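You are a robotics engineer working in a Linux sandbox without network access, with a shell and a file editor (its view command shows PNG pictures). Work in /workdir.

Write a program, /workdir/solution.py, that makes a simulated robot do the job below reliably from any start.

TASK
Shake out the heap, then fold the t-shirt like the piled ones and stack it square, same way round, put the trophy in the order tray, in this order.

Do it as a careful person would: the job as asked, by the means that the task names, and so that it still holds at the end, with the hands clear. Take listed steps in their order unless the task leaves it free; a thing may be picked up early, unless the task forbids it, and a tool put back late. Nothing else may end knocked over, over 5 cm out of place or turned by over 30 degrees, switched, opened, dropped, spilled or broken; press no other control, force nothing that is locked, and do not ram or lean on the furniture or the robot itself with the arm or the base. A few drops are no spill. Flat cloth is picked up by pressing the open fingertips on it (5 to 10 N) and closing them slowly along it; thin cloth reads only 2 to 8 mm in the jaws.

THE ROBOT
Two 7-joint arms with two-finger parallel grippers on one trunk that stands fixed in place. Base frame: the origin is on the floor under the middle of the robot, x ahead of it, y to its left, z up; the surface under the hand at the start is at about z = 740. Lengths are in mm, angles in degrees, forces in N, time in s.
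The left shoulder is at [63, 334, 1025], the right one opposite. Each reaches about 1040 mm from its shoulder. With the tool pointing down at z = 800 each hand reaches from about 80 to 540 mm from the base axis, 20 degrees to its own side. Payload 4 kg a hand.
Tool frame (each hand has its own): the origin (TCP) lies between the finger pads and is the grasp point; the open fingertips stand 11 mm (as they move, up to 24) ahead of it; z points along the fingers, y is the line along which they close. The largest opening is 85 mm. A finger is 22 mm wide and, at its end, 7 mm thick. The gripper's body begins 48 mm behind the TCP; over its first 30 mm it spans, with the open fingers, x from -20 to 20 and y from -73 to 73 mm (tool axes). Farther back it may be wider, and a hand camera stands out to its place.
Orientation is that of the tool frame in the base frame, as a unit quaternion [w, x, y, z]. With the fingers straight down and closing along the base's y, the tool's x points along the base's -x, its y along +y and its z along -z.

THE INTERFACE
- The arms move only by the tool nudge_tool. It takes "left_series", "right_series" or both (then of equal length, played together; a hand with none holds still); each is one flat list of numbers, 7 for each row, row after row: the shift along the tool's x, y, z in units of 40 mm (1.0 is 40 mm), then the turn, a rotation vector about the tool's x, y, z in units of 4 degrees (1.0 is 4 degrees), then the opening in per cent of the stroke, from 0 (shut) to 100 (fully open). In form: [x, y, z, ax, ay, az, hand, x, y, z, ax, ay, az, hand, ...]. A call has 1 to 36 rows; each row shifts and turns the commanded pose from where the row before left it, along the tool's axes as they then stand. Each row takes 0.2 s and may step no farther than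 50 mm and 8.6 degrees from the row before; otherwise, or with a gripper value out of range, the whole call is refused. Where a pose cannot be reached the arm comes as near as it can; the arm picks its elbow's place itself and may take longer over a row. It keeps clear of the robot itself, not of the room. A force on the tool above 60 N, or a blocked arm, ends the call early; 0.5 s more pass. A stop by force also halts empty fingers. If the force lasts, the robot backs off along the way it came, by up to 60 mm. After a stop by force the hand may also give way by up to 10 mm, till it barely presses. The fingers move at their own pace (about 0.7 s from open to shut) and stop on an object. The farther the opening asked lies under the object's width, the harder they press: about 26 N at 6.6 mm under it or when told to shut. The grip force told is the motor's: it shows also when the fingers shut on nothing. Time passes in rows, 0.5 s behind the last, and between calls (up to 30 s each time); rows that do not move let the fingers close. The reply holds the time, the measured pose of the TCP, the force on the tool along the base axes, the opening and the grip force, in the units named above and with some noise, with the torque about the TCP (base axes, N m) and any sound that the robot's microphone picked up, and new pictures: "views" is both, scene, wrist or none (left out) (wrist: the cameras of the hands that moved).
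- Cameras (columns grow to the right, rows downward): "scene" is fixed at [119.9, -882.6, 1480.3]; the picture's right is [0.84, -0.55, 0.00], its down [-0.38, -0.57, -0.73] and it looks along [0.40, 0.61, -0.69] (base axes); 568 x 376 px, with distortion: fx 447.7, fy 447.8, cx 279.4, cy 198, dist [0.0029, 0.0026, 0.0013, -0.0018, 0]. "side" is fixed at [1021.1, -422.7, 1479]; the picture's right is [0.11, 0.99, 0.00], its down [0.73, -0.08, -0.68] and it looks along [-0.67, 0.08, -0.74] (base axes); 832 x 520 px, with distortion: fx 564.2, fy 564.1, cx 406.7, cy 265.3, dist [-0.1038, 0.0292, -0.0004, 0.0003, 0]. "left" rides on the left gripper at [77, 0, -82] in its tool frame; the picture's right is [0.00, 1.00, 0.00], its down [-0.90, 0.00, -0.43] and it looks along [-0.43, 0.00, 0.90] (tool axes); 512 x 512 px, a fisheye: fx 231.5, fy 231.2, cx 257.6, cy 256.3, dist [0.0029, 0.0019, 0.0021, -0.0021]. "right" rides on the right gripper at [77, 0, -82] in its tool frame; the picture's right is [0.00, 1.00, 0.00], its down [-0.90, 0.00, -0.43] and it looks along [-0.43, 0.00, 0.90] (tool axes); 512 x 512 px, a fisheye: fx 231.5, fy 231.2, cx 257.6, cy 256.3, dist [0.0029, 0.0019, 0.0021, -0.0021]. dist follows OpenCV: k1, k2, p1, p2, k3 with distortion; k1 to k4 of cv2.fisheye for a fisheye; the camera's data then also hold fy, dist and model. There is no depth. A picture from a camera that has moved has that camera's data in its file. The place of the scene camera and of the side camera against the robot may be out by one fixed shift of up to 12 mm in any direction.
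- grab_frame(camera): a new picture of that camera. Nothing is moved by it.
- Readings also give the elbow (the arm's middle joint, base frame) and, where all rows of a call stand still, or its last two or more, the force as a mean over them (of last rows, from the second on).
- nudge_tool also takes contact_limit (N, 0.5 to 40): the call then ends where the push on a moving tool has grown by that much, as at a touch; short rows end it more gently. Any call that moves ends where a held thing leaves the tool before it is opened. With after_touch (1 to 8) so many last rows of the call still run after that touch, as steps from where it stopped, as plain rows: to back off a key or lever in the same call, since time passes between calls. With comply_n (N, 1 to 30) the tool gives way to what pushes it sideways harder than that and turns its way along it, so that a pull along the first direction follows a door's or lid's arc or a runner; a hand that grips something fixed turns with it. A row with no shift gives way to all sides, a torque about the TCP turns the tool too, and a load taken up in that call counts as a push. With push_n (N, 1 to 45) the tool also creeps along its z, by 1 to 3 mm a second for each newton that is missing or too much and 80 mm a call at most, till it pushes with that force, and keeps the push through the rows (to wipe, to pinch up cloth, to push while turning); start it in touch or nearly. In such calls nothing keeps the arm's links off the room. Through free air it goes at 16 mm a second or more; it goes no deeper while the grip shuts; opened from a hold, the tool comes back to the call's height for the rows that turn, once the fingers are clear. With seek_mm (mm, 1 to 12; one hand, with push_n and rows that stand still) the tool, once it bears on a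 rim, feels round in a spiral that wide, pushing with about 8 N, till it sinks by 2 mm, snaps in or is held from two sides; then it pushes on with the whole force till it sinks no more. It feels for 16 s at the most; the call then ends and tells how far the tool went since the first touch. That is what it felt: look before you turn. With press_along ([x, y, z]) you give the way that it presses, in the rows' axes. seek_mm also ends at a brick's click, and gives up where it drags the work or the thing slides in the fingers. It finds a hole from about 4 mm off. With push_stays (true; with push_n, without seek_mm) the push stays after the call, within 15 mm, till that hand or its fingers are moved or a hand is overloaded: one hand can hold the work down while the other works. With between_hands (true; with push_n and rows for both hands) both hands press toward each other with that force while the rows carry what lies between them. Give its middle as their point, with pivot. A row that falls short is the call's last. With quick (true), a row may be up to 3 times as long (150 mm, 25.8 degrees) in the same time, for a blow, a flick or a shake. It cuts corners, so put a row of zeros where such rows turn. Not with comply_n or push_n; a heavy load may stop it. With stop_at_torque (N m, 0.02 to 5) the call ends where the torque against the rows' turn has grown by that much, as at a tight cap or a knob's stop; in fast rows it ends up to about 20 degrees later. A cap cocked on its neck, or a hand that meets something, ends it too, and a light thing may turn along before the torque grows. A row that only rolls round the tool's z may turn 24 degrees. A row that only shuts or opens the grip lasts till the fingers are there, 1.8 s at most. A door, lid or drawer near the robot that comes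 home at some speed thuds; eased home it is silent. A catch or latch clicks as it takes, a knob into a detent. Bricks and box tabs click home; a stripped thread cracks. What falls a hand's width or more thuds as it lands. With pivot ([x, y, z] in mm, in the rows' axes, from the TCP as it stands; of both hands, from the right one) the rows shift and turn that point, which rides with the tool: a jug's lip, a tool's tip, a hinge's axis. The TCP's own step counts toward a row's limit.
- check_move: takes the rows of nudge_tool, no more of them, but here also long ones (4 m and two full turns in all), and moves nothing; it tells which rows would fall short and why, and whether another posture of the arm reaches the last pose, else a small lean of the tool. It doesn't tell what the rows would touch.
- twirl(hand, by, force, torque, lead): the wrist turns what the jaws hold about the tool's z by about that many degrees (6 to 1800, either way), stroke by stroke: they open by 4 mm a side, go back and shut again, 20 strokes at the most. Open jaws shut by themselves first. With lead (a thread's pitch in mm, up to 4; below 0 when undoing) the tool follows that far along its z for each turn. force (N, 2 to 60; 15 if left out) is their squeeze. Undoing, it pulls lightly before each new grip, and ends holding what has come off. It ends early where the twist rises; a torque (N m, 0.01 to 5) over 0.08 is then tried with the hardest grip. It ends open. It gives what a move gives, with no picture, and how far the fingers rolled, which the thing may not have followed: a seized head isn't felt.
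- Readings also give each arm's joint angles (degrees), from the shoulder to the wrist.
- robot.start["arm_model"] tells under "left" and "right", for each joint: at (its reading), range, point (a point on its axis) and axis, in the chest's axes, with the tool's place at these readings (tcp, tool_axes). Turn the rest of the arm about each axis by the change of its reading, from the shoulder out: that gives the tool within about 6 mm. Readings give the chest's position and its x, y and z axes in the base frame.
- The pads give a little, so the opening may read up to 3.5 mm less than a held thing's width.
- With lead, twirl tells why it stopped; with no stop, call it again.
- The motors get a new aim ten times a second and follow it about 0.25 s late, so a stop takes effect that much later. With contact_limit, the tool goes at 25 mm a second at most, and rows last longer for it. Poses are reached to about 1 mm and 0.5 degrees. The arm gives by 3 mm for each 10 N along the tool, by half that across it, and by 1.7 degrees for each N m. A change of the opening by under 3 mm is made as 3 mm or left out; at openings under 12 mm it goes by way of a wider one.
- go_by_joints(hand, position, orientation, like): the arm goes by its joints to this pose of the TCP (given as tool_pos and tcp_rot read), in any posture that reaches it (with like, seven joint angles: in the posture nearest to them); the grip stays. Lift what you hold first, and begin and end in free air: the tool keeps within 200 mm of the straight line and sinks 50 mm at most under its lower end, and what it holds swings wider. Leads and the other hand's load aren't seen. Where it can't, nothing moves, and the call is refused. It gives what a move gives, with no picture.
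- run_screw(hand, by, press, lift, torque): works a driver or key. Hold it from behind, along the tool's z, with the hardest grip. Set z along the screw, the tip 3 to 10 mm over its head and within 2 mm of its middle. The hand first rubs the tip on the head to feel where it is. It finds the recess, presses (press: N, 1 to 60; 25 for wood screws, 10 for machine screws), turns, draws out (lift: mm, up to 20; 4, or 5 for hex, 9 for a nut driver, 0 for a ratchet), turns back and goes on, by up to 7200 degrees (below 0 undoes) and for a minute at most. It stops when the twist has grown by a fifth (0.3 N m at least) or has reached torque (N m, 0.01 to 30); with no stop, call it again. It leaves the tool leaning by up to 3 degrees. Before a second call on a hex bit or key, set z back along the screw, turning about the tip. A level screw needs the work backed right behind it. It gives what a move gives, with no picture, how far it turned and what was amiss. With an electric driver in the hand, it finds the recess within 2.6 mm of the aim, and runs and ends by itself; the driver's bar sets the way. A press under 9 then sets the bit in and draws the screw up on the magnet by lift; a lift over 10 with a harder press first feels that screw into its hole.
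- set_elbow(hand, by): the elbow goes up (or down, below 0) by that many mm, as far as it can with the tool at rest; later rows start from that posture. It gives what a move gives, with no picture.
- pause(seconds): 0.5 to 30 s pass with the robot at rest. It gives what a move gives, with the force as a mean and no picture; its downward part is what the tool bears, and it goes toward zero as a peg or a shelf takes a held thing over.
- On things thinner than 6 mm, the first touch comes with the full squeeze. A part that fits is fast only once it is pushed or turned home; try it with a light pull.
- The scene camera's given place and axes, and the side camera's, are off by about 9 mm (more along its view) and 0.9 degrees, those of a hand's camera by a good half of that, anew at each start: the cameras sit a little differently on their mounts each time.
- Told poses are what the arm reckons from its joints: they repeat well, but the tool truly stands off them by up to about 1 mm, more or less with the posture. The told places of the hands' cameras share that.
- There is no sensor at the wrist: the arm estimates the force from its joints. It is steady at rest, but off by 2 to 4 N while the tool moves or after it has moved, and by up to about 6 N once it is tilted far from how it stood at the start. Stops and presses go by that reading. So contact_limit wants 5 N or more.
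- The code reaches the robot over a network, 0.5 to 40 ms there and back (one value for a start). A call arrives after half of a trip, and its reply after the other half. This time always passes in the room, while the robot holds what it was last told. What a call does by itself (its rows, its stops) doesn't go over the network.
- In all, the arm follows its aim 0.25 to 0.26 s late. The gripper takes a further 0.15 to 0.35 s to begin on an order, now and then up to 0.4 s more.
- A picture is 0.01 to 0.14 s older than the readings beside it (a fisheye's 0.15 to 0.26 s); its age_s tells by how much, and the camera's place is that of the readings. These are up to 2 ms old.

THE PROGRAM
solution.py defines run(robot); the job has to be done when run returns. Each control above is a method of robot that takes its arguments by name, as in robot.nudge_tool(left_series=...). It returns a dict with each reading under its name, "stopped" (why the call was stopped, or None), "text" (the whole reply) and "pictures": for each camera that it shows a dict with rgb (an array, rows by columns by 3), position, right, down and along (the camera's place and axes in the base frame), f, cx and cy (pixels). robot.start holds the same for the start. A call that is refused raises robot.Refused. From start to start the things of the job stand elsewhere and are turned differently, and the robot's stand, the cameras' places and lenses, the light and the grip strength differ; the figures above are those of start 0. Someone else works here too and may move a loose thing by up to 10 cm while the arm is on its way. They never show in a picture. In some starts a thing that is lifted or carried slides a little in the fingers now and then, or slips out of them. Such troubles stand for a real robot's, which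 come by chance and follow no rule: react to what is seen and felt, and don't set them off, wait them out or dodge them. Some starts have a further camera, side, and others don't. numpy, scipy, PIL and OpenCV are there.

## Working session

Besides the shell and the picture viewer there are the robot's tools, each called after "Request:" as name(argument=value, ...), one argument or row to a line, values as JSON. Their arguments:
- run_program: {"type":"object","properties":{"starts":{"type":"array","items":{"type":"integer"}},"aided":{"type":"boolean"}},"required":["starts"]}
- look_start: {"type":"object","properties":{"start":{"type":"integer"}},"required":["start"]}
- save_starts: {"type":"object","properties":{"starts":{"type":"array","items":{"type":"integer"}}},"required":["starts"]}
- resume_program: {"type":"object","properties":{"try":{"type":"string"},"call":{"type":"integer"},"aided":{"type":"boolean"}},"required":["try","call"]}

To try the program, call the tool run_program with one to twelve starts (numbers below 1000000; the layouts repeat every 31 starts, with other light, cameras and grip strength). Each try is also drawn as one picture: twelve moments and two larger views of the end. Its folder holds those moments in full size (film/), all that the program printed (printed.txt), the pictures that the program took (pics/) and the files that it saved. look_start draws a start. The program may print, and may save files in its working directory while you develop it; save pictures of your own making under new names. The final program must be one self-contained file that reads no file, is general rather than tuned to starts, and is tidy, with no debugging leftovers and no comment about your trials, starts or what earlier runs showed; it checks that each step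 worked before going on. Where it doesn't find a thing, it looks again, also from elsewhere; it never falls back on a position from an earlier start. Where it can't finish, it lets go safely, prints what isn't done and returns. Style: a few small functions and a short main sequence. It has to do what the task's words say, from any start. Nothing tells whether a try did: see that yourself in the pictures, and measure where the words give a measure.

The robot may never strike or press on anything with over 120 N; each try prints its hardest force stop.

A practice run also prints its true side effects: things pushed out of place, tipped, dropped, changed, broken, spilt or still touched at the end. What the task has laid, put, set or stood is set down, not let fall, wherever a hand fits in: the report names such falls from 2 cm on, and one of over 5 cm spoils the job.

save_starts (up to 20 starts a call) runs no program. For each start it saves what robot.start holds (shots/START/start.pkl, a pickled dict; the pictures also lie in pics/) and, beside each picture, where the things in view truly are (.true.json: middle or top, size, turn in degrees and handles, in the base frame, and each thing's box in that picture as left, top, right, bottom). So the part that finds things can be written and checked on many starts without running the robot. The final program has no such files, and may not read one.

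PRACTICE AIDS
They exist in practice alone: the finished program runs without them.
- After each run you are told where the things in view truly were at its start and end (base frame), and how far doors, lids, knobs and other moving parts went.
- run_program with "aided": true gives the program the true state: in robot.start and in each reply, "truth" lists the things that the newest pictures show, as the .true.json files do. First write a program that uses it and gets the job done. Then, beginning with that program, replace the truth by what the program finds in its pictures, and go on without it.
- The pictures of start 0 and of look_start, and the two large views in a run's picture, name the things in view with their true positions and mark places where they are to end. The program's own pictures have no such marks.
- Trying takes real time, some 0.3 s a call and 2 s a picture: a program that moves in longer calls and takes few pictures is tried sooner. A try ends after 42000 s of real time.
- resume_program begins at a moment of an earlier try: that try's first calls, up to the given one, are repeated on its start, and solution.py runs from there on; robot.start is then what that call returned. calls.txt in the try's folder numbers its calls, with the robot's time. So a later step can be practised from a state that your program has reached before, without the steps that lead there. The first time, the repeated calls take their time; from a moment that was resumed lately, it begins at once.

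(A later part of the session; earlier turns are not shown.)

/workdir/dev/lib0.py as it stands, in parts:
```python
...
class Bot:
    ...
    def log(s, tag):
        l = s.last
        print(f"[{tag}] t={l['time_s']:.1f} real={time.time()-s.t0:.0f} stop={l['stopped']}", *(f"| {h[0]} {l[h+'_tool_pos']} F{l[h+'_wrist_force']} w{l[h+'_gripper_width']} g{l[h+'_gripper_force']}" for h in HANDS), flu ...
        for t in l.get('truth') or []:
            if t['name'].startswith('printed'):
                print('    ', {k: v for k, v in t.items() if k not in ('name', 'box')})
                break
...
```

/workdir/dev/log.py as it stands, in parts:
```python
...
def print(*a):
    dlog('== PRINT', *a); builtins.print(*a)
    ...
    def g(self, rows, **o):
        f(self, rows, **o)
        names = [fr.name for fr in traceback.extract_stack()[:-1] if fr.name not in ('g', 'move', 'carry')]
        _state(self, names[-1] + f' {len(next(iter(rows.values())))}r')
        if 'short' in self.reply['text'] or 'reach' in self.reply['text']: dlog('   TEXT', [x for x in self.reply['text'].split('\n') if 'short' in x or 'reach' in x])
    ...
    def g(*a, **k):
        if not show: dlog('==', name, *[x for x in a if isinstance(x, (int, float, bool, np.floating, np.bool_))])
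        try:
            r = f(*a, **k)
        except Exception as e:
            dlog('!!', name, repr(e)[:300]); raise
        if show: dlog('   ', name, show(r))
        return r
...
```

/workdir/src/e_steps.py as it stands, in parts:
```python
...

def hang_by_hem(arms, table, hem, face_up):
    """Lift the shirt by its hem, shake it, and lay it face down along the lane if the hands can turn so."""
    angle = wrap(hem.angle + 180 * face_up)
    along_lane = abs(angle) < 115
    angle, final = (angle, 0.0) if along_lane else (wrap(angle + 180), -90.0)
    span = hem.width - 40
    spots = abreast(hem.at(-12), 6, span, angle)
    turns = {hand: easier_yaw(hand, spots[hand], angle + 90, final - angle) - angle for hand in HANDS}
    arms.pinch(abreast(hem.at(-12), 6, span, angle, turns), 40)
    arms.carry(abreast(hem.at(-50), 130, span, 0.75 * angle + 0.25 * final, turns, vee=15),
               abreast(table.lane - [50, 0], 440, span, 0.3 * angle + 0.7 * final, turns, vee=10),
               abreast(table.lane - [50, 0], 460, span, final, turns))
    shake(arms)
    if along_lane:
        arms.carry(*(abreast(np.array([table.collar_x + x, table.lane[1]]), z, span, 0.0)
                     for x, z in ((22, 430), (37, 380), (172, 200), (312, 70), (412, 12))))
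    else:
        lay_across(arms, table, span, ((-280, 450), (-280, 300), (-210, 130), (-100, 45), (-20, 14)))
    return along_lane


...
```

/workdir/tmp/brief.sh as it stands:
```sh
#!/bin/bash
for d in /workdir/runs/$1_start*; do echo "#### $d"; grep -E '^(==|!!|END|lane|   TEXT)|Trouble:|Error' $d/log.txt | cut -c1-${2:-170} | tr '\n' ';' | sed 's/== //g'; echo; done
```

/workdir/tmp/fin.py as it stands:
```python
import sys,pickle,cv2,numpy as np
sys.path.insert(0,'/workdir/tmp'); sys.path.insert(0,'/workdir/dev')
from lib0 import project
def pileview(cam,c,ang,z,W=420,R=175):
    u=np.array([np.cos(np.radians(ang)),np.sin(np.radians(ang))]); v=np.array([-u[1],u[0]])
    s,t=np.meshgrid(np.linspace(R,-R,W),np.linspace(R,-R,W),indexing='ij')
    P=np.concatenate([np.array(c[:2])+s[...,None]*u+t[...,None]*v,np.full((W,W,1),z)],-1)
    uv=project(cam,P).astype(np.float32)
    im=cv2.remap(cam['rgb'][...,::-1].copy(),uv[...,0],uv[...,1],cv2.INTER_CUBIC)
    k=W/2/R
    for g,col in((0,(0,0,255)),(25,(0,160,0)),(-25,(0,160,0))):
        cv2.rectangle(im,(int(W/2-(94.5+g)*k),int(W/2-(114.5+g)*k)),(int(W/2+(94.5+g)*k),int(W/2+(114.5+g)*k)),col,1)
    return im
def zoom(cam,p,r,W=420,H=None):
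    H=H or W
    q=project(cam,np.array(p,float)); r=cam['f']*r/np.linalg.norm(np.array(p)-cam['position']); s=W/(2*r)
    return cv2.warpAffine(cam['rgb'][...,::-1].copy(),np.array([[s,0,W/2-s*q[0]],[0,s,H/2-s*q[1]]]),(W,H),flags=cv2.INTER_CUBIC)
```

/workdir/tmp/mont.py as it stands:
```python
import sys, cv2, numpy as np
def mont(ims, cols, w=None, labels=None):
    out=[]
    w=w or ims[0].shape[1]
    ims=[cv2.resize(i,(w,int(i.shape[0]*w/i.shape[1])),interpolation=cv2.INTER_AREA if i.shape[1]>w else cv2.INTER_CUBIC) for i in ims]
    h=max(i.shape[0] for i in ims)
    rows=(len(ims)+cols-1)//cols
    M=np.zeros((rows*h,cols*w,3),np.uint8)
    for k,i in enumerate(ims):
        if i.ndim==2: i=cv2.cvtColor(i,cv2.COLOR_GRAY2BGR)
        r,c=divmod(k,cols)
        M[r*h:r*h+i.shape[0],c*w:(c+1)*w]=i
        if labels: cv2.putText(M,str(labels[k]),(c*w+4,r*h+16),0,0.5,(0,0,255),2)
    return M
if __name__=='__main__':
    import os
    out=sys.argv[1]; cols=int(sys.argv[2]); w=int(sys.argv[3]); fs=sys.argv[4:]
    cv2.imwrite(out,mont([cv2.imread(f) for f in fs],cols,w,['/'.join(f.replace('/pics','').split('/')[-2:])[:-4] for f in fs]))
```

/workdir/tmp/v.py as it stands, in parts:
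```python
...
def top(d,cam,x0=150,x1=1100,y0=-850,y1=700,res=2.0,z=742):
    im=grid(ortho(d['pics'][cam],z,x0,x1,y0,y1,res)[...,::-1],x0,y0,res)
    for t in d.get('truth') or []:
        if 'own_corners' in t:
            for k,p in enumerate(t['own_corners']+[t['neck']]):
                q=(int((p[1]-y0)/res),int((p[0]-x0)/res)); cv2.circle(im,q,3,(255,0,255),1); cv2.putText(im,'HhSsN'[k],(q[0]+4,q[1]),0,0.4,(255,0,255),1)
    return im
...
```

Request:
run_program(
  starts=[41,117,131,156,71,65,67,68,70,73,75,76],
  aided=true,
)

```text
start 41: the program ran to its end; ended at 2011 s after 748 calls; force stops 0; side effects: none; picture: runs/028_start41/film.png
truly, at the start (base frame, mm): printed yellow t-shirt middle [607.0, -99.0, 772.0], its own corners (two of the hem, then the upper outer ends) [[686.0, -95.0, 741.0], [614.0, -104.0, 741.0], [558.0, -1.0, 741.0], [662.0, -176.0, 741.0]], the middle of its top edge [523.0, -77.0, 745.0], 20% lying open; trophy middle [475.0, -418.0, 785.0], turned 2.0 degrees; order tray top [612.0, -432.0, 744.0], turned 178.0 degrees; order tray middle [612.0, -432.0, 755.0], turned 178.0 degrees
truly, at the end (base frame, mm): printed yellow t-shirt middle [650.0, -33.0, 745.0], its own corners (two of the hem, then the upper outer ends) [[893.0, -153.0, 742.0], [847.0, 141.0, 747.0], [567.0, 99.0, 744.0], [574.0, -265.0, 755.0]], the middle of its top edge [450.0, -51.0, 742.0], 89% lying open; trophy middle [475.0, -418.0, 785.0], turned 2.0 degrees; order tray top [612.0, -432.0, 744.0], turned 178.0 degrees; folded yellow t-shirt middle [601.0, 364.0, 777.0], turned -111.0 degrees; folded yellow t-shirt middle [606.0, 356.0, 756.0], turned -114.0 degrees; order tray middle [612.0, -432.0, 755.0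], turned 178.0 degrees; shirt board middle [606.0, 358.0, 743.0], turned -112.0 degrees
Trying again: the fold is not square
Trying again: the pile was not found
Trying again: the shirt does not lie square on the pile
Not done: fold and stack the t-shirt; put the trophy in the order tray (the shirt did not come to lie flat)

start 117: the program ran to its end; ended at 410 s after 190 calls; force stops 0; side effects: none; picture: runs/028_start117/film.png
truly, at the start (base frame, mm): printed yellow t-shirt middle [507.0, -199.0, 772.0], its own corners (two of the hem, then the upper outer ends) [[586.0, -195.0, 741.0], [514.0, -204.0, 741.0], [458.0, -101.0, 741.0], [562.0, -276.0, 741.0]], the middle of its top edge [423.0, -177.0, 745.0], 20% lying open; trophy middle [424.0, -543.0, 785.0], turned 78.0 degrees; order tray top [601.0, -600.0, 744.0], turned -75.0 degrees; order tray middle [601.0, -600.0, 755.0], turned -75.0 degrees; folded yellow t-shirt middle [517.0, 201.0, 777.0], turned -78.0 degrees; folded yellow t-shirt middle [531.0, 202.0, 756.0], turned -80.0 degrees; shirt board middle [525.0, 199.0, 743.0], turned -79.0 degrees
truly, at the end (base frame, mm): printed yellow t-shirt middle [512.0, 215.0, 805.0], its own corners (two of the hem, then the upper outer ends) [[573.0, 276.0, 791.0], [609.0, 200.0, 798.0], [542.0, 129.0, 790.0], [524.0, 278.0, 816.0]], the middle of its top edge [616.0, 223.0, 789.0], 28% lying open; trophy middle [600.0, -602.0, 789.0], turned 78.0 degrees; order tray top [601.0, -600.0, 744.0], turned -75.0 degrees; folded yellow t-shirt middle [517.0, 201.0, 777.0], turned -78.0 degrees; folded yellow t-shirt middle [531.0, 202.0, 756.0], turned -80.0 degrees; shirt board middle [525.0, 199.0, 743.0],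 turned -79.0 degrees; order tray middle [601.0, -600.0, 755.0], turned -75.0 degrees

start 131: the program ran to its end; ended at 2009 s after 770 calls; force stops 0; side effects: none; picture: runs/028_start131/film.png
truly, at the start (base frame, mm): printed yellow t-shirt middle [507.0, -99.0, 772.0], its own corners (two of the hem, then the upper outer ends) [[586.0, -95.0, 741.0], [514.0, -104.0, 741.0], [458.0, -1.0, 741.0], [562.0, -176.0, 741.0]], the middle of its top edge [423.0, -77.0, 745.0], 20% lying open; trophy middle [334.0, -432.0, 785.0], turned -94.0 degrees; order tray top [626.0, -502.0, 744.0], turned -115.0 degrees; order tray middle [626.0, -502.0, 755.0], turned -115.0 degrees
truly, at the end (base frame, mm): printed yellow t-shirt middle [436.0, 320.0, 799.0], its own corners (two of the hem, then the upper outer ends) [[499.0, 240.0, 794.0], [451.0, 206.0, 766.0], [456.0, 300.0, 797.0], [432.0, 379.0, 797.0]], the middle of its top edge [491.0, 342.0, 798.0], 30% lying open; trophy middle [334.0, -432.0, 785.0], turned -94.0 degrees; order tray top [626.0, -502.0, 744.0], turned -115.0 degrees; folded yellow t-shirt middle [442.0, 338.0, 777.0], turned -90.0 degrees; folded yellow t-shirt middle [452.0, 329.0, 756.0], turned -93.0 degrees; shirt board middle [448.0, 335.0, 743.0], turned -91.0 degrees; order tray middle [626.0, -502.0, 755.0], turned -115.0 degrees
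Trying again: the shirt does not lie square on the pile
Trying again: the shirt does not lie square on the pile
Trying again: the shirt does not lie square on the pile
Not done: fold and stack the t-shirt; put the trophy in the order tray (the shirt does not lie square on the pile)

start 156: the program ran to its end; ended at 439 s after 191 calls; force stops 0; side effects: none; picture: runs/028_start156/film.png
truly, at the start (base frame, mm): printed yellow t-shirt middle [679.0, 358.0, 772.0], its own corners (two of the hem, then the upper outer ends) [[689.0, 280.0, 741.0], [675.0, 351.0, 741.0], [773.0, 415.0, 741.0], [606.0, 298.0, 741.0]], the middle of its top edge [695.0, 444.0, 745.0], 20% lying open; trophy middle [411.0, -558.0, 785.0], turned 170.0 degrees; order tray top [572.0, -599.0, 744.0], turned -90.0 degrees; folded yellow t-shirt middle [446.0, 103.0, 777.0], turned -76.0 degrees; folded yellow t-shirt middle [459.0, 105.0, 756.0], turned -78.0 degrees; shirt board middle [453.0, 102.0, 743.0], turned -77.0 degrees; order tray middle [572.0, -599.0, 755.0], turned -90.0 degrees
truly, at the end (base frame, mm): printed yellow t-shirt middle [442.0, 91.0, 807.0], its own corners (two of the hem, then the upper outer ends) [[514.0, 46.0, 789.0], [504.0, 99.0, 796.0], [458.0, 51.0, 823.0], [425.0, 174.0, 802.0]], the middle of its top edge [546.0, 119.0, 789.0], 26% lying open; trophy middle [572.0, -599.0, 789.0], turned 171.0 degrees; order tray top [572.0, -599.0, 744.0], turned -90.0 degrees; folded yellow t-shirt middle [446.0, 103.0, 777.0], turned -76.0 degrees; folded yellow t-shirt middle [459.0, 105.0, 756.0], turned -78.0 degrees; shirt board middle [453.0, 102.0, 743.0], turned -77.0 degrees; order tray middle [572.0, -599.0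, 755.0], turned -90.0 degrees

start 71: the program ran to its end; ended at 433 s after 187 calls; force stops 0; side effects: none; picture: runs/028_start71/film.png
truly, at the start (base frame, mm): printed yellow t-shirt middle [513.0, -81.0, 772.0], its own corners (two of the hem, then the upper outer ends) [[434.0, -85.0, 741.0], [506.0, -76.0, 741.0], [562.0, -179.0, 741.0], [458.0, -4.0, 741.0]], the middle of its top edge [597.0, -103.0, 745.0], 21% lying open; trophy middle [407.0, -467.0, 785.0], turned -116.0 degrees; order tray top [598.0, -396.0, 744.0], turned -65.0 degrees; order tray middle [598.0, -396.0, 755.0], turned -65.0 degrees; folded yellow t-shirt middle [503.0, 302.0, 777.0], turned -108.0 degrees; folded yellow t-shirt middle [509.0, 292.0, 756.0], turned -111.0 degrees; shirt board middle [508.0, 296.0, 743.0], turned -109.0 degrees
truly, at the end (base frame, mm): printed yellow t-shirt middle [496.0, 305.0, 806.0], its own corners (two of the hem, then the upper outer ends) [[597.0, 327.0, 789.0], [595.0, 232.0, 801.0], [459.0, 214.0, 788.0], [497.0, 372.0, 799.0]], the middle of its top edge [594.0, 248.0, 797.0], 25% lying open; trophy middle [592.0, -401.0, 789.0], turned -116.0 degrees; order tray top [598.0, -396.0, 744.0], turned -65.0 degrees; folded yellow t-shirt middle [503.0, 302.0, 777.0], turned -108.0 degrees; folded yellow t-shirt middle [509.0, 292.0, 756.0], turned -111.0 degrees; shirt board middle [508.0, 296.0, 743.0], turned -109.0 degrees; order tray middle [598.0, -396.0, 755.0], turned -65.0 degrees

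start 65: the program ran to its end; ended at 817 s after 337 calls; force stops 0; side effects: none; picture: runs/028_start65/film.png
truly, at the start (base frame, mm): printed yellow t-shirt middle [507.0, -99.0, 772.0], its own corners (two of the hem, then the upper outer ends) [[586.0, -95.0, 741.0], [514.0, -104.0, 741.0], [458.0, -1.0, 741.0], [562.0, -176.0, 741.0]], the middle of its top edge [423.0, -77.0, 745.0], 20% lying open; trophy middle [354.0, -457.0, 785.0], turned -16.0 degrees; order tray top [592.0, -491.0, 744.0], turned -104.0 degrees; order tray middle [592.0, -491.0, 755.0], turned -104.0 degrees; folded yellow t-shirt middle [511.0, 204.0, 777.0], turned -81.0 degrees; folded yellow t-shirt middle [525.0, 204.0, 756.0], turned -84.0 degrees; shirt board middle [519.0, 202.0, 743.0], turned -82.0 degrees
truly, at the end (base frame, mm): printed yellow t-shirt middle [509.0, 185.0, 806.0], its own corners (two of the hem, then the upper outer ends) [[587.0, 109.0, 781.0], [574.0, 183.0, 789.0], [542.0, 117.0, 821.0], [506.0, 286.0, 799.0]], the middle of its top edge [617.0, 222.0, 789.0], 27% lying open; trophy middle [591.0, -491.0, 789.0], turned -17.0 degrees; order tray top [592.0, -491.0, 744.0], turned -104.0 degrees; folded yellow t-shirt middle [511.0, 204.0, 777.0], turned -81.0 degrees; folded yellow t-shirt middle [525.0, 204.0, 756.0], turned -84.0 degrees; shirt board middle [519.0, 202.0, 743.0], turned -82.0 degrees; order tray middle [592.0, -491.0, 755.0], turned -104.0 degrees
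Trying again: the fold is not square

start 67: the program ran to its end; ended at 1093 s after 390 calls; force stops 1, the hardest at 61 N; side effects: none; picture: runs/028_start67/film.png
truly, at the start (base frame, mm): printed yellow t-shirt middle [463.0, -131.0, 772.0], its own corners (two of the hem, then the upper outer ends) [[384.0, -135.0, 741.0], [456.0, -126.0, 741.0], [512.0, -229.0, 741.0], [408.0, -54.0, 741.0]], the middle of its top edge [547.0, -153.0, 745.0], 21% lying open; trophy middle [386.0, -457.0, 785.0], turned 131.0 degrees; order tray top [550.0, -462.0, 744.0], turned -90.0 degrees; order tray middle [550.0, -462.0, 755.0], turned -90.0 degrees; folded yellow t-shirt middle [408.0, 283.0, 777.0], turned -103.0 degrees; folded yellow t-shirt middle [415.0, 271.0, 756.0], turned -105.0 degrees; shirt board middle [413.0, 278.0, 743.0], turned -104.0 degrees
truly, at the end (base frame, mm): printed yellow t-shirt middle [524.0, -36.0, 750.0], its own corners (two of the hem, then the upper outer ends) [[536.0, 55.0, 742.0], [401.0, 91.0, 757.0], [406.0, -236.0, 746.0], [603.0, 45.0, 759.0]], the middle of its top edge [578.0, -211.0, 754.0], 58% lying open; trophy middle [386.0, -457.0, 785.0], turned 131.0 degrees; order tray top [550.0, -462.0, 744.0], turned -90.0 degrees; order tray middle [550.0, -462.0, 755.0], turned -90.0 degrees
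Trying again: the shirt does not lie square on the pile
Trying again: a pinch caught no cloth
Trying again: a pinch caught no cloth
Trying again: a pinch caught no cloth
Not done: fold and stack the t-shirt; put the trophy in the order tray (a move was refused: row 1 steps farther than a row can; nothing moved)

start 68: the program ran to its end; ended at 1082 s after 411 calls; force stops 0; side effects: none; picture: runs/028_start68/film.png
truly, at the start (base frame, mm): printed yellow t-shirt middle [513.0, -181.0, 772.0], its own corners (two of the hem, then the upper outer ends) [[434.0, -185.0, 741.0], [506.0, -176.0, 741.0], [562.0, -279.0, 741.0], [458.0, -104.0, 741.0]], the middle of its top edge [597.0, -203.0, 745.0], 21% lying open; trophy middle [370.0, -516.0, 785.0], turned -170.0 degrees; order tray top [585.0, -537.0, 744.0], turned -66.0 degrees; order tray middle [585.0, -537.0, 755.0], turned -66.0 degrees; folded yellow t-shirt middle [479.0, 150.0, 777.0], turned -79.0 degrees; folded yellow t-shirt middle [493.0, 151.0, 756.0], turned -81.0 degrees; shirt board middle [486.0, 148.0, 743.0], turned -80.0 degrees
truly, at the end (base frame, mm): printed yellow t-shirt middle [563.0, -250.0, 746.0], its own corners (two of the hem, then the upper outer ends) [[651.0, -226.0, 742.0], [827.0, -309.0, 742.0], [640.0, -21.0, 749.0], [326.0, -384.0, 750.0]], the middle of its top edge [411.0, -144.0, 742.0], 75% lying open; trophy middle [370.0, -516.0, 785.0], turned -170.0 degrees; order tray top [585.0, -537.0, 744.0], turned -66.0 degrees; folded yellow t-shirt middle [479.0, 150.0, 777.0], turned -79.0 degrees; folded yellow t-shirt middle [493.0, 151.0, 756.0], turned -81.0 degrees; order tray middle [585.0, -537.0, 755.0], turned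 -66.0 degrees; shirt board middle [486.0, 148.0, 743.0], turned -80.0 degrees
Trying again: the shirt does not lie square on the pile
Trying again: the fold is not square
Trying again: an arm fell short
Not done: fold and stack the t-shirt; put the trophy in the order tray (an arm fell short)

start 70: the program ran to its end; ended at 1572 s after 623 calls; force stops 0; side effects: none; picture: runs/028_start70/film.png
truly, at the start (base frame, mm): printed yellow t-shirt middle [507.0, -199.0, 772.0], its own corners (two of the hem, then the upper outer ends) [[586.0, -195.0, 741.0], [514.0, -204.0, 741.0], [458.0, -101.0, 741.0], [562.0, -276.0, 741.0]], the middle of its top edge [423.0, -177.0, 745.0], 20% lying open; trophy middle [444.0, -542.0, 785.0], turned 33.0 degrees; order tray top [611.0, -518.0, 744.0], turned -66.0 degrees; order tray middle [611.0, -518.0, 755.0], turned -66.0 degrees; folded yellow t-shirt middle [449.0, 201.0, 777.0], turned -102.0 degrees; folded yellow t-shirt middle [456.0, 188.0, 756.0], turned -105.0 degrees
truly, at the end (base frame, mm): printed yellow t-shirt middle [561.0, -269.0, 749.0], its own corners (two of the hem, then the upper outer ends) [[814.0, -283.0, 742.0], [738.0, -265.0, 742.0], [468.0, -341.0, 749.0], [554.0, -60.0, 743.0]], the middle of its top edge [445.0, -275.0, 758.0], 53% lying open; trophy middle [444.0, -542.0, 785.0], turned 33.0 degrees; order tray top [611.0, -518.0, 744.0], turned -66.0 degrees; folded yellow t-shirt middle [449.0, 201.0, 777.0], turned -102.0 degrees; folded yellow t-shirt middle [456.0, 188.0, 756.0], turned -105.0 degrees; shirt board middle [455.0, 196.0, 743.0], turned -103.0 degrees; order tray middle [611.0, -518.0, 755.0], turned -66.0 degrees
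Trying again: the shirt does not lie square on the pile
Trying again: the shirt does not lie square on the pile
Trying again: the shirt did not come to lie flat
Not done: fold and stack the t-shirt; put the trophy in the order tray (an arm fell short)

start 73: the program ran to its end; ended at 521 s after 215 calls; force stops 0; side effects: none; picture: runs/028_start73/film.png
truly, at the start (base frame, mm): printed yellow t-shirt middle [513.0, -131.0, 772.0], its own corners (two of the hem, then the upper outer ends) [[434.0, -135.0, 741.0], [506.0, -126.0, 741.0], [562.0, -229.0, 741.0], [458.0, -54.0, 741.0]], the middle of its top edge [597.0, -153.0, 745.0], 21% lying open; trophy middle [346.0, -474.0, 785.0], turned -96.0 degrees; order tray top [492.0, -503.0, 744.0], turned -22.0 degrees; order tray middle [492.0, -503.0, 755.0], turned -22.0 degrees; folded yellow t-shirt middle [462.0, 208.0, 777.0], turned -95.0 degrees; folded yellow t-shirt middle [471.0, 195.0, 756.0], turned -97.0 degrees; shirt board middle [468.0, 204.0, 743.0], turned -96.0 degrees
truly, at the end (base frame, mm): printed yellow t-shirt middle [456.0, 178.0, 803.0], its own corners (two of the hem, then the upper outer ends) [[462.0, 86.0, 753.0], [478.0, 151.0, 804.0], [478.0, 98.0, 826.0], [485.0, 265.0, 793.0]], the middle of its top edge [565.0, 197.0, 789.0], 29% lying open; trophy middle [346.0, -474.0, 785.0], turned -96.0 degrees; order tray top [492.0, -503.0, 744.0], turned -22.0 degrees; folded yellow t-shirt middle [462.0, 208.0, 777.0], turned -95.0 degrees; folded yellow t-shirt middle [471.0, 195.0, 756.0], turned -97.0 degrees; order tray middle [492.0, -503.0, 755.0], turned -22.0 degrees; shirt board middle [468.0, 204.0, 743.0], turned -96.0 degrees
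Trying again: the shirt does not lie square on the pile
Trying again: a pinch caught no cloth
Trying again: a pinch caught no cloth
Not done: fold and stack the t-shirt; put the trophy in the order tray (a pinch caught no cloth)

start 75: the program ran to its end; ended at 1437 s after 573 calls; force stops 0; side effects: none; picture: runs/028_start75/film.png
truly, at the start (base frame, mm): printed yellow t-shirt middle [507.0, -149.0, 772.0], its own corners (two of the hem, then the upper outer ends) [[586.0, -145.0, 741.0], [514.0, -154.0, 741.0], [458.0, -51.0, 741.0], [562.0, -226.0, 741.0]], the middle of its top edge [423.0, -127.0, 745.0], 20% lying open; trophy middle [416.0, -472.0, 785.0], turned -49.0 degrees; order tray top [557.0, -493.0, 744.0], turned -109.0 degrees; folded yellow t-shirt middle [448.0, 181.0, 777.0], turned -103.0 degrees; folded yellow t-shirt middle [456.0, 168.0, 756.0], turned -105.0 degrees; shirt board middle [454.0, 176.0, 743.0], turned -104.0 degrees; order tray middle [557.0, -493.0, 755.0], turned -109.0 degrees
truly, at the end (base frame, mm): printed yellow t-shirt middle [536.0, -294.0, 754.0], its own corners (two of the hem, then the upper outer ends) [[715.0, -215.0, 742.0], [679.0, -230.0, 750.0], [463.0, -239.0, 750.0], [535.0, -231.0, 741.0]], the middle of its top edge [419.0, -331.0, 758.0], 40% lying open; trophy middle [416.0, -472.0, 785.0], turned -49.0 degrees; order tray top [557.0, -493.0, 744.0], turned -109.0 degrees; folded yellow t-shirt middle [448.0, 181.0, 777.0], turned -103.0 degrees; folded yellow t-shirt middle [456.0, 168.0, 756.0], turned -105.0 degrees; shirt board middle [454.0, 176.0, 743.0], turned -104.0 degrees; order tray middle [557.0, -493.0, 755.0], turned -109.0 degrees
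Trying again: the pile was not found
Trying again: the shirt does not lie square on the pile
Trying again: the shirt did not come to lie flat
Not done: fold and stack the t-shirt; put the trophy in the order tray (an arm fell short)

start 76: the program ran to its end; ended at 1683 s after 661 calls; force stops 0; side effects: none; picture: runs/028_start76/film.png
truly, at the start (base frame, mm): printed yellow t-shirt middle [557.0, -49.0, 772.0], its own corners (two of the hem, then the upper outer ends) [[636.0, -45.0, 741.0], [564.0, -54.0, 741.0], [508.0, 49.0, 741.0], [612.0, -126.0, 741.0]], the middle of its top edge [473.0, -27.0, 745.0], 20% lying open; trophy middle [418.0, -440.0, 785.0], turned 142.0 degrees; order tray top [679.0, -368.0, 744.0], turned -118.0 degrees; order tray middle [679.0, -368.0, 755.0], turned -118.0 degrees; folded yellow t-shirt middle [521.0, 317.0, 777.0], turned -61.0 degrees; folded yellow t-shirt middle [533.0, 311.0, 756.0], turned -63.0 degrees; shirt board middle [529.0, 317.0, 743.0], turned -62.0 degrees
truly, at the end (base frame, mm): printed yellow t-shirt middle [523.0, 296.0, 807.0], its own corners (two of the hem, then the upper outer ends) [[564.0, 221.0, 753.0], [594.0, 318.0, 791.0], [550.0, 269.0, 817.0], [489.0, 394.0, 809.0]], the middle of its top edge [607.0, 361.0, 789.0], 25% lying open; trophy middle [418.0, -440.0, 785.0], turned 142.0 degrees; order tray top [679.0, -368.0, 744.0], turned -118.0 degrees; folded yellow t-shirt middle [521.0, 317.0, 777.0], turned -61.0 degrees; folded yellow t-shirt middle [533.0, 311.0, 756.0], turned -63.0 degrees; order tray middle [679.0, -368.0, 755.0], turned -118.0 degrees; shirt board middle [529.0, 317.0, 743.0], turned -62.0 degrees
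Trying again: the shirt does not lie square on the pile
Trying again: the shirt does not lie square on the pile
Trying again: the shirt does not lie square on the pile
Not done: fold and stack the t-shirt; put the trophy in the order tray (the shirt does not lie square on the pile)
```

```bash
cd /workdir; tmp/brief.sh 028 90 | sed 's/fold_side -1 [0-9.]*/fsR/g; s/fold_side 1 [0-9.]*/fsL/g; s/hang_by_hem/hang/g; s/!! find_shirt Trouble(.the shirt was not found.);//g; s/put_down;//g' | cut -c1-1500
```

```text
#### /workdir/runs/028_start117
lane [ 552. -179.] collar_x 330.0 left_end -29 shift {'left': array([-7., -4.,  0.]), 'rig;spread;hang False;fsR;fsL;fold_across;stack;check_stack;take_trophy;near_tray;END OK;
#### /workdir/runs/028_start131
lane [552. -90.] collar_x 330.0 left_end 60 shift {'left': array([-3., -0., -0.]), 'right';spread;hang False;fsR;fsL;fold_across;stack;check_stack;!! check_stack Trouble('the shirt does not lie square on the pile');PRINT Trying again: the shirt does not lie square on the pile;draw_off_pile;spread;spread;spread;spread;spread;spread;hang False;fsR;fsL;fold_across;stack;check_stack;!! check_stack Trouble('the shirt does not lie square on the pile');PRINT Trying again: the shirt does not lie square on the pile;draw_off_pile;spread;hang True;hang False;spread;spread;spread;hang False;fsR;fsL;fold_across;stack;check_stack;!! check_stack Trouble('the shirt does not lie square on the pile');PRINT Trying again: the shirt does not lie square on the pile;draw_off_pile;hang False;spread;spread;hang True;fsR;fsL;fold_across;stack;check_stack;!! check_stack Trouble('the shirt does not lie square on the pile');PRINT Not done: fold and stack the t-shirt; put the trophy in the order tray (the shirt;END OK;
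#### /workdir/runs/028_start156
lane [ 552. -264.] collar_x 330.0 left_end -114 shift {'left': array([-2., -3., -0.]), 'ri;spread;hang False;fsR;fsL;fold_across;stack;check_stack;take_trophy;near_tray;END OK;
#### /workdir/runs/028_start41
lane [612. -90.] collar_x 390.0 left_end 60 shift {'left': array([-0.,  1.,  0.]), 'right';spread;hang False;fsR;fsL;fold_across;stack;!! stack Trouble('the fold is not square');PRINT Trying again: the fold is not square;spread;spread;hang False;fsR;fsL;fold_across;stack;check_stack;!! find_pile Trouble('the pile was not found');!! check_stack Trouble('the pile was not found');PRINT Trying again: the pile was not found;draw_off_pile;spread;spread;spread;spread;spread;spread;spread;spread;hang False;fsR;fsL;fold_across;stack;check_stack;!! check_stack Trouble('the shirt does not lie square on the pile');PRINT Trying again: the shirt does not lie square on the pile;draw_off_pile;hang False;   TEXT ['left hand out of reach, approached as far as the arm can: row 3 (row 3: the arm ;!! hang Trouble('an arm fell short');hang False;   TEXT ['left hand out of reach, approached as far as the arm can: row 3 (row 3: the arm ;!! hang Trouble('an arm fell short');spread;hang True;hang False;spread;spread;hang False;hang True;spread;spread;hang False;PRINT Not done: fold and stack the t-shirt; put the trophy in the order tray (the shirt;END OK;
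#### /workdir/runs/028_start65
lane [ 552. -167.] collar_x 330.0 left_end -17 shift {'left': array([ 5.,  2., -0.]), 'rig;spread;hang False;fsR;fsL;fold_across;stack;!! stack Trouble('the fold is not square');PRINT Trying again: the fold is not square;spread;spread;spread;spread;hang False;fsR;fsL;fold_across;stack;check_stack;take_trophy;near_tray;END OK;
#### /workdir/runs/028_start67
lane [ 552. -103.] collar_x 330.0 left_end 47 shift {'left': array([-15.,  -0.,  -0.]), 'r;spread;hang True;fsR;fsL;fold_across;stack;check_stack;!! check_stack Trouble('the shirt does not lie square on the pile');PRINT Trying again: the shirt does not lie square on the pile;draw_off_pile;spread;!! spread Trouble('a hand was empty');spread;!! spread Missed('a pinch caught no cloth');spread;spread;spread;hang True;fsR;fsL;fold_across;!! fold_across Missed('a pinch caught no cloth');PRINT Trying again: a pinch caught no cloth;fold_across;!! fold_across Missed('a pinch caught no cloth');PRINT Trying again: a pinch caught no cloth;fold_across;!! fold_across Missed('a pinch caught no cloth');PRINT Trying again: a pinch caught no cloth;spread;spread;spread;PRINT Not done: fold and stack the t-shirt; put the trophy in the order tray (a move wa;END OK;
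#### /workdir/runs/028_start68
lane [ 552. -223.] collar_x 330.0 left_end -73 shift {'left': array([-10.,  -2.,  -0.]), ';spread;hang True;fsR;fsL;fold_across;stack;check_stack;!! check_stack Trouble('the shirt does not lie square on the pile');PRINT Trying again: the shirt does not lie square on the pile;draw_off_pile;spread;spread;spread;hang True;fsR;fsL;fold_across;stack;!! stack Trouble('the fold is not square');PRINT Trying again: the fold is not square;spread;!! spread Trouble('a hand was empty');spread;spread;spread;!! spread Missed('a pinch caught no cloth');spread;!! spread Missed('a pinch caught no cloth');spread;!! spread Missed('a pinch caught no cloth');PRINT Trying again: an arm fell short;spread;!! spread Missed('a pinch caught no cloth');PRINT Not done: fold and stack the t-shirt; put the trophy in the order tray (an arm fe;END OK;
#### /workdir/runs/028_start70
lane [ 552. -171.] collar_x 330.0 left_end -21 shift {'left': array([ 4., -0.,  0.]), 'rig;spread;hang False;fsR;fsL;fold_across;stack;check_stack;!! check_stack Trouble('the shirt does not lie square on the pile');PRINT Trying again: the shirt does not lie square on the pile;draw_off_pile;spread;spread;spread;spread;hang False;hang False;fsR;fsL;fold_across;stack;check_stack;!! check_stack Trouble('the shirt does not lie square on the pile');PRINT Trying again: the shirt does not lie square on the pile;draw_off_pile;spread;spread;!! spread Missed('a pinch caught no cloth');spread;!! spread Missed('a pinch caught no cloth');spread;!! spread Missed('a pinch caught no cloth');spread;!! spread Missed('a pinch caught no cloth');spread;!! spread Missed('a pinch caught no cloth');spread;!! spread Missed('a pinch caught no cloth');spread;!! spread Missed('a pinch caught no cloth');spread;!! spread Missed('a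 pinch caught no cloth');spread;!! spread Missed('a pinch caught no cloth');spread;!! spread Missed('a pinch caught no cloth');spread;!! spread Missed('a pinch caught no cloth');PRINT Trying again: the shirt did not come to lie flat;spread;!! spread Missed('a pinch caught no cloth');spread;!! spread Missed('a pinch caught no cloth');spread;!! spread Missed('a pinch caught no cloth');spread;!! spread Missed('a pinch caught no cloth');PRINT Not done: fold and stack the t-shirt; put the trophy in the order tray (an arm fe;END OK;
#### /workdir/runs/028_start71
lane [552. -90.] collar_x 330.0 left_end 60 shift {'left': array([-5.,  1., -0.]), 'right';spread;hang True;fsR;fsL;fold_across;stack;check_stack;take_trophy;near_tray;END OK;
#### /workdir/runs/028_start73
lane [ 552. -152.] collar_x 330.0 left_end -2 shift {'left': array([-8., -5.,  0.]), 'righ;spread;hang True;fsR;fsL;fold_across;stack;check_stack;!! check_stack Trouble('the shirt does not lie square on the pile');PRINT Trying again: the shirt does not lie square on the pile;draw_off_pile;!! draw_off_pile Missed('a pinch caught no cloth');PRINT Trying again: a pinch caught no cloth;draw_off_pile;!! draw_off_pile Missed('a pinch caught no cloth');PRINT Trying again: a pinch caught no cloth;draw_off_pile;!! draw_off_pile Missed('a pinch caught no cloth');PRINT Not done: fold and stack the t-shirt; put the trophy in the order tray (a pinch c;END OK;
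#### /workdir/runs/028_start75
lane [ 552. -178.] collar_x 330.0 left_end -28 shift {'left': array([ 1., -0.,  0.]), 'rig;spread;hang False;fsR;fsL;fold_across;stack;check_stack;!! find_pile Trouble('the pile was not found');!! check_stack Trouble('the pile was not found');PRINT Trying again: the pile was not found;draw_off_pile;spread;hang False;spread;spread;hang False;fsR;fsL;fold_across;stack;check_stack;!! check_stack Trouble('the shirt does not lie square on the pile');PRINT Trying again: the shirt does not lie square on the pile;draw_off_pile;spread;spread;!! spread Missed('a pinch caught no cloth');spread;!! spread Missed('a pinch caught no cloth');spread;!! spread Missed('a pinch caught no cloth');spread;!! spread Missed('a pinch caught no cloth');spread;!! spread Missed('a pinch caught no cloth');spread;!! spread Missed('a pinch caught no cloth');spread;!! spread Missed('a pinch caught no cloth');spread;!! spread Missed('a pinch caught no cloth');spread;!! spread Missed('a pinch caught no cloth');spread;!! spread Missed('a pinch caught no cloth');spread;!! spread Missed('a pinch caught no cloth');PRINT Trying again: the shirt did not come to lie flat;spread;!! spread Missed('a pinch caught no cloth');spread;!! spread Missed('a pinch caught no cloth');PRINT Not done: fold and stack the t-shirt; put the trophy in the order tray (an arm fe;END OK;
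#### /workdir/runs/028_start76
lane [560. -86.] collar_x 338.0 left_end 64 shift {'left': array([ 3., -2.,  0.]), 'right';spread;hang False;fsR;fsL;fold_across;stack;check_stack;!! check_stack Trouble('the shirt does not lie square on the pile');PRINT Trying again: the shirt does not lie square on the pile;draw_off_pile;spread;spread;hang False;hang False;fsR;fsL;fold_across;stack;check_stack;!! check_stack Trouble('the shirt does not lie square on the pile');PRINT Trying again: the shirt does not lie square on the pile;draw_off_pile;hang False;spread;spread;hang False;fsR;fsL;fold_across;stack;check_stack;!! check_stack Trouble('the shirt does not lie square on the pile');PRINT Trying again: the shirt does not lie square on the pile;draw_off_pile;spread;spread;spread;hang False;fsR;fsL;fold_across;stack;check_stack;!! check_stack Trouble('the shirt does not lie square on the pile');PRINT Not done: fold and stack the t-shirt; put the trophy in the order tray (the shirt;END OK;
```

```bash
cd /workdir && cat > tmp/g.py <<'EOF'
# g.py RUN cols width [starts]: per stacking: T, strip, packet, pile
import sys,pickle,re,glob,cv2,numpy as np
sys.path.insert(0,'/workdir/tmp'); sys.path.insert(0,'/workdir/dev')
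from fin import pileview
from v import top
from mont import mont
num=lambda s:[float(x) for x in re.findall(r'-?\d+\.?\d*',s)]
def rounds(d):
    L=open(d+'/log.txt').read().split('\n'); R=[]; stage=None; pic=None; pile=None; last=None
    for l in L:
        if l.startswith('<p'): pic=l[1:].split()[0]
        if l.startswith('== fold_side -1') and stage!='fsR': R.append({}); stage='fsR'
        elif l.startswith('== fold_side 1'): stage='fsL'
        elif l.startswith('== ') and not l.startswith('== fold_side') and 'PRINT' not in l and 'put_down' not in l: stage=l.split()[1]
        if l.startswith('    find_shirt') and stage in('fsR','fsL','fold_across','stack'): R[-1][stage]=(pic,num(l.split('box')[1].split('{')[0]))
        if l.startswith('    find_pile') and stage=='stack': pile=num(l.split('{')[0])
        if stage=='check_stack' and l.startswith('<p') and 'pile' not in R[-1]: R[-1]['pile']=(pic,pile)
    return R
if __name__=='__main__':
  cols,w=int(sys.argv[2]),int(sys.argv[3]); kinds=sys.argv[4].split(','); ims=[];lab=[]
  for a in sys.argv[5:] or [d.split('start')[1] for d in sorted(glob.glob(f'/workdir/runs/{sys.argv[1]}_start*'))]:
    s,*sel=a.split(':'); d=f'/workdir/runs/{sys.argv[1]}_start{s}'
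    for k,r in enumerate(rounds(d)):
        if sel and str(k) not in sel[0]: continue
        if kinds[-1] not in r and not sel: continue
        for kind in kinds:
            if kind not in r: ims.append(np.zeros((w,w,3),np.uint8)); lab.append(''); continue
            n,b=r[kind]; P=pickle.load(open(f'{d}/{n}.pkl','rb')); cam=list(P['pics'].values())[0]
            if kind=='pile': ims.append(pileview(cam,b[:2],b[2],803,w,160))
            elif kind=='stack': ims.append(pileview(cam,b[:2],b[2],762,w,160))
            else: ims.append(top(P,list(P['pics'])[0],b[0]-260,b[0]+260,b[1]-260,b[1]+260,520/w,748)[::-1,::-1].copy())
            lab.append(f'{s}.{k} {n} {b[3]:.0f}x{b[4]:.0f}')
  cv2.imwrite('/workdir/tmp/a.jpg',mont(ims,cols,w,lab))
EOF
python3 tmp/g.py 028 8 235 stack,pile
```

```text
(no output)
```

View /workdir/tmp/a.jpg

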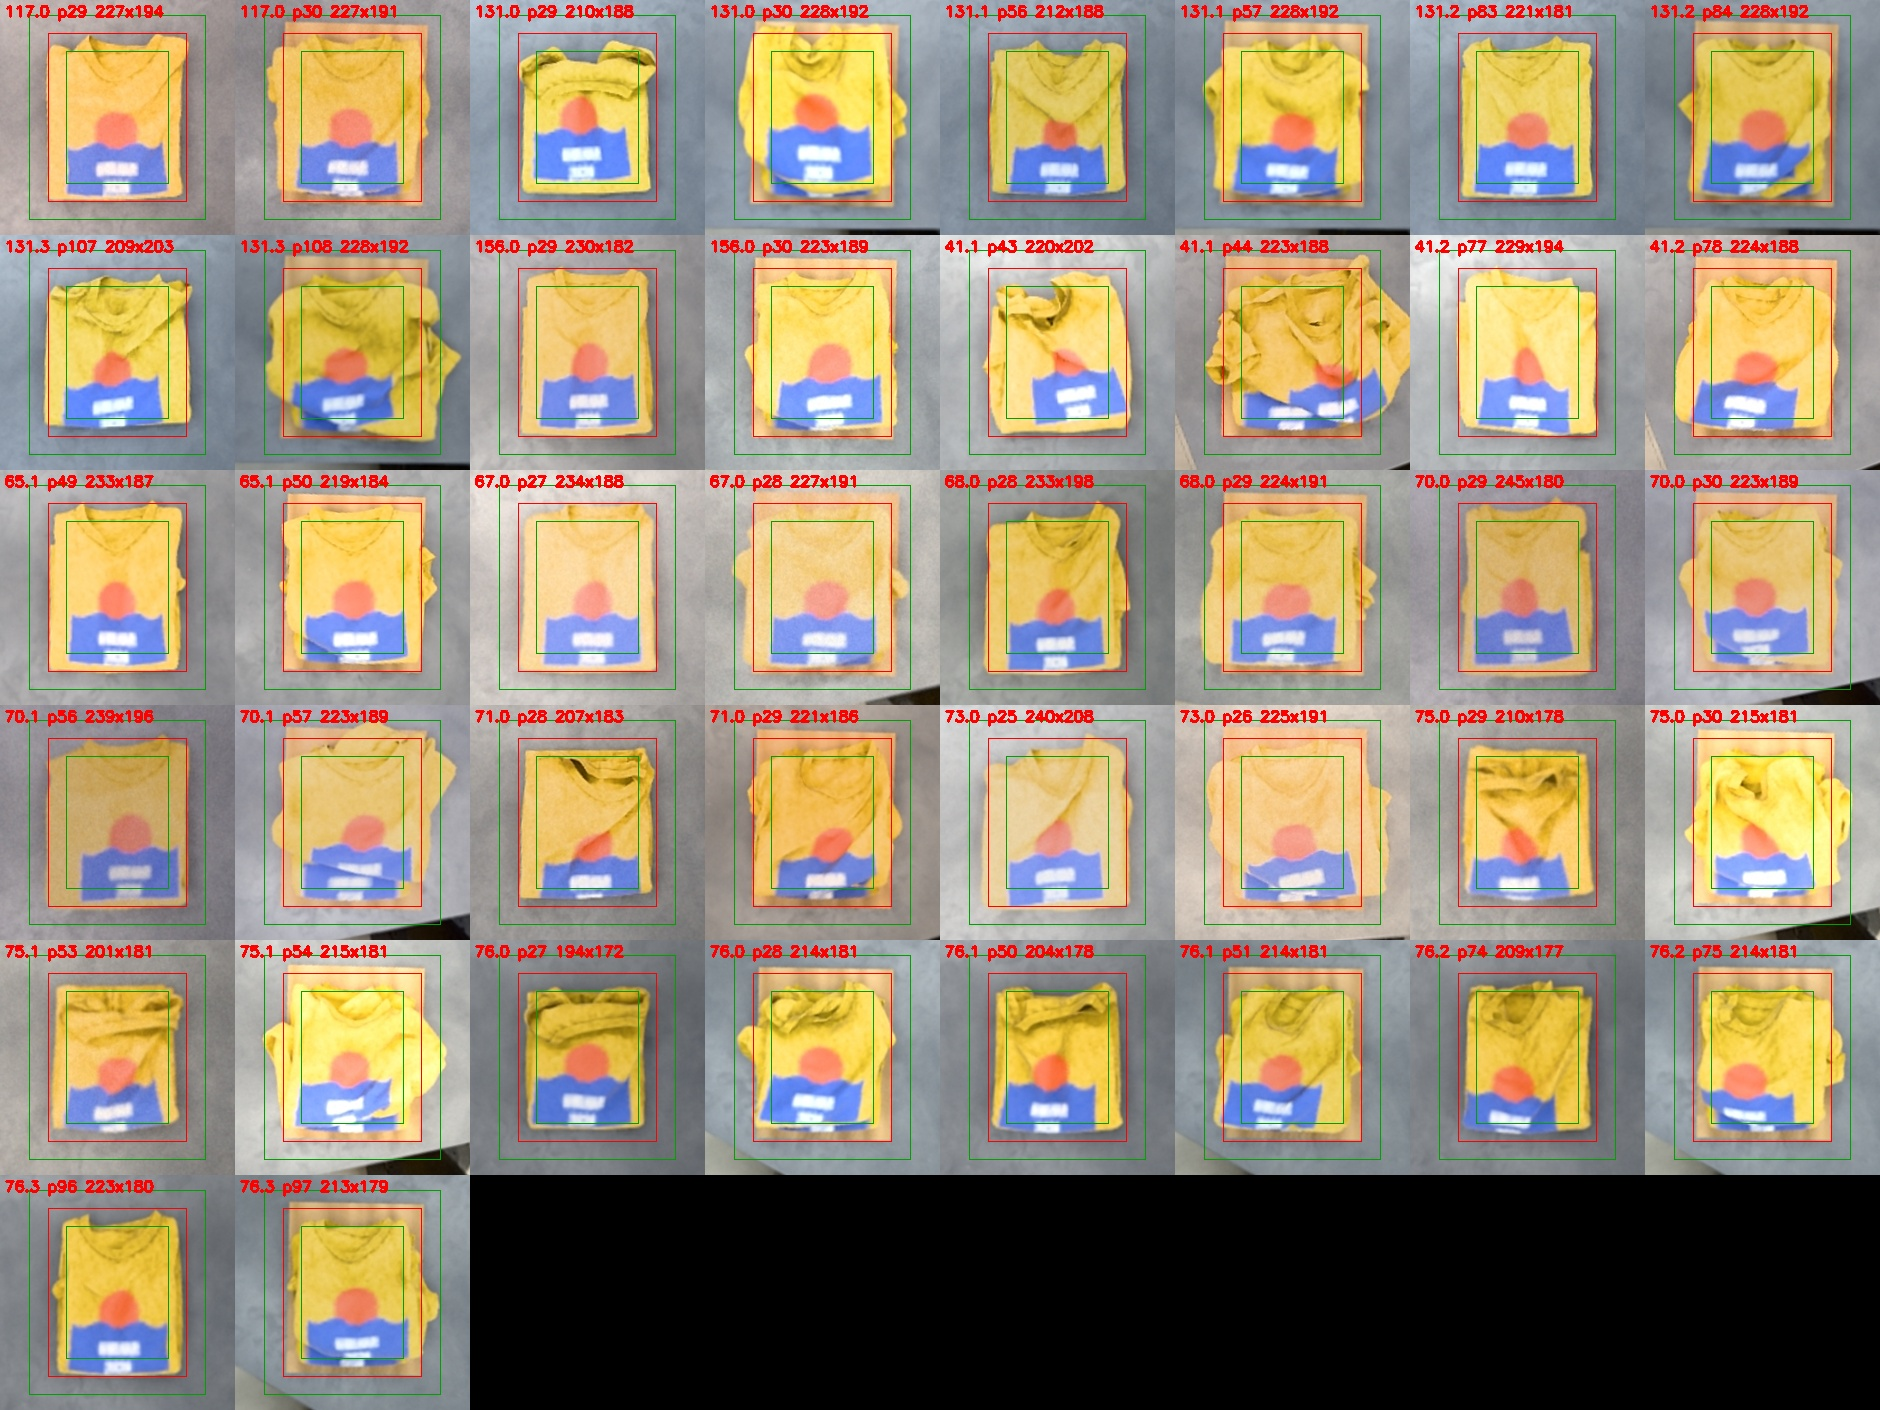

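```bash
cd /workdir && cat > tmp/k.py <<'EOF'
import sys,pickle,re,glob,numpy as np
sys.path.insert(0,'/workdir/tmp')
from g import rounds,num
np.set_printoptions(precision=0,suppress=True,linewidth=220)
def loc(b,p):
    a=np.radians(b[2]); d=np.array(p)[...,:2]-b[:2]; return np.concatenate([d@np.array([[np.cos(a),-np.sin(a)],[np.sin(a),np.cos(a)]]),np.array(p)[...,2:]-740],-1)
for d in sorted(glob.glob(f'/workdir/runs/{sys.argv[1]}_start*')):
    L=open(d+'/log.txt').read()
    for k,r in enumerate(rounds(d)):
        if 'pile' not in r: continue
        T=lambda n:[t for t in pickle.load(open(f'{d}/{n}.pkl','rb'))['truth'] if t['name'].startswith('printed')][0]
        a,b=T(r['stack'][0]),T(r['pile'][0])
        seg=L[L.index('<'+r['stack'][0]+' '):L.index('<'+r['pile'][0]+' ')].split('\n')
        w=[re.findall(r'\[-?\d+,-?\d+,(-?\d+)\] F\[.*?\] w([\d.]+)',l) for l in seg if l.startswith('[pinch 13') or l.startswith('[stack')]
        h0=loc(r['stack'][1],a['own_corners'][:2]); h1=loc(r['pile'][1],b['own_corners'][:2])
        f=lambda h:' '.join(f'({p[0]:4.0f},{p[1]:4.0f})' for p in h)
        print(f"{d.split('start')[1]:>4}.{k} L{r['stack'][1][3]:.0f} W{r['stack'][1][4]:.0f} hem {f(h0)} -> {f(h1)} top {a['top_z']-740:.0f}->{b['top_z']-788:.0f} z,w {w[0]} {[x[1] for x in w[2]]}".replace("'",''))
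EOF
python3 tmp/k.py 028; python3 tmp/g.py 028 8 235 fsR,fold_across 117 131 156 41:012 65 67 68 70 71 73 75 76:01
```

```text
 117.0 L227 W194 hem (  71,  31) (  70,  -7) -> (  70,  62) (  89, -20) top 42->51 z,w [(12, 8.4), (9, 3.2)] [7.6, 3.2]
 131.0 L210 W188 hem (  64,  14) (  61, -23) -> (  39, -94) (  36, -62) top 62->50 z,w [(12, 3.6), (9, 7.6)] [3.6, 6.8]
 131.1 L212 W188 hem (  78,  16) (  79, -18) -> (  56,  87) ( 108, -34) top 47->44 z,w [(9, 5.9), (12, 6.8)] [3.6, 4.3]
 131.2 L221 W181 hem (  68,  17) (  66, -11) -> (  58,  61) (  99,  -6) top 44->48 z,w [(9, 4.0), (12, 5.6)] [3.6, 5.2]
 131.3 L209 W203 hem (  81,  15) (  60, -19) -> (  58, -98) (  10,-132) top 52->48 z,w [(9, 3.6), (8, 5.9)] [3.6, 5.9]
 156.0 L230 W182 hem (  56,  24) (  58, -16) -> (  50, -73) (  54, -19) top 39->51 z,w [(14, 4.1), (9, 7.6)] [4.1, 6.9]
  41.1 L220 W202 hem (  66,  75) (  57, -41) -> ( 129,-113) (  49,-183) top 62->51 z,w [(11, 2.4), (9, 3.5)] [2.4, 3.5]
  41.2 L229 W194 hem (  68,  29) (  60, -19) -> (  42,  49) ( 101, -35) top 43->50 z,w [(14, 8.3), (9, 5.6)] [7.7, 4.0]
  65.1 L233 W187 hem (  53,  25) (  58, -13) -> (  59,-106) (  58, -31) top 38->54 z,w [(9, 7.0), (10, 6.7)] [4.5, 6.4]
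  67.0 L234 W188 hem (  45,  17) (  43, -13) -> (  35,  69) (  87, -23) top 38->49 z,w [(7, 7.7), (11, 6.4)] [6.1, 5.8]
  68.0 L233 W198 hem (  44,  26) (  54, -18) -> (  23,  65) (  73, -40) top 40->53 z,w [(9, 4.3), (12, 4.0)] [4.3, 3.6]
  70.0 L245 W180 hem (  49,  10) (  45, -17) -> (  83, -39) (  46, -71) top 40->56 z,w [(10, 3.6), (9, 7.2)] [3.6, 6.5]
  70.1 L239 W196 hem (  53,  27) (  58, -23) -> ( 134, -63) ( 126,-121) top 42->47 z,w [(8, 6.7), (11, 6.7)] [6.0, 6.0]
  71.0 L207 W183 hem (  83,  18) ( 100, -25) -> (  81,  54) ( 108, -37) top 56->52 z,w [(9, 8.1), (14, 6.1)] [6.7, 4.1]
  73.0 L240 W208 hem (  32,   9) (  38, -36) -> (  11,-122) (  19, -52) top 40->58 z,w [(8, 6.5), (9, 6.8)] [3.6, 6.5]
  75.0 L210 W178 hem (  95,   7) (  83, -19) -> (  58,-119) (  51, -95) top 76->54 z,w [(9, 5.9), (9, 2.9)] [3.6, 2.9]
  75.1 L201 W181 hem (  93,  17) (  91,  -6) -> (  22, 102) ( 101, -28) top 68->50 z,w [(10, 6.8), (11, 1.6)] [5.9, 1.6]
  76.0 L194 W172 hem (  86,  13) (  82,  -4) -> (  54,  82) (  58, -44) top 65->55 z,w [(10, 6.8), (7, 3.6)] [4.3, 3.2]
  76.1 L204 W178 hem (  79,  13) (  78, -28) -> (  19,  95) (  56, -51) top 60->47 z,w [(11, 7.2), (10, 5.9)] [5.9, 5.6]
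  76.2 L209 W177 hem (  86,  59) (  96, -21) -> (  16, -98) (  39, -78) top 49->53 z,w [(12, 4.9), (8, 4.0)] [4.3, 3.6]
  76.3 L223 W180 hem (  70,  14) (  71, -18) -> (  -9,-104) (  65, -34) top 35->55 z,w [(11, 3.6), (8, 6.8)] [3.6, 5.9]
```

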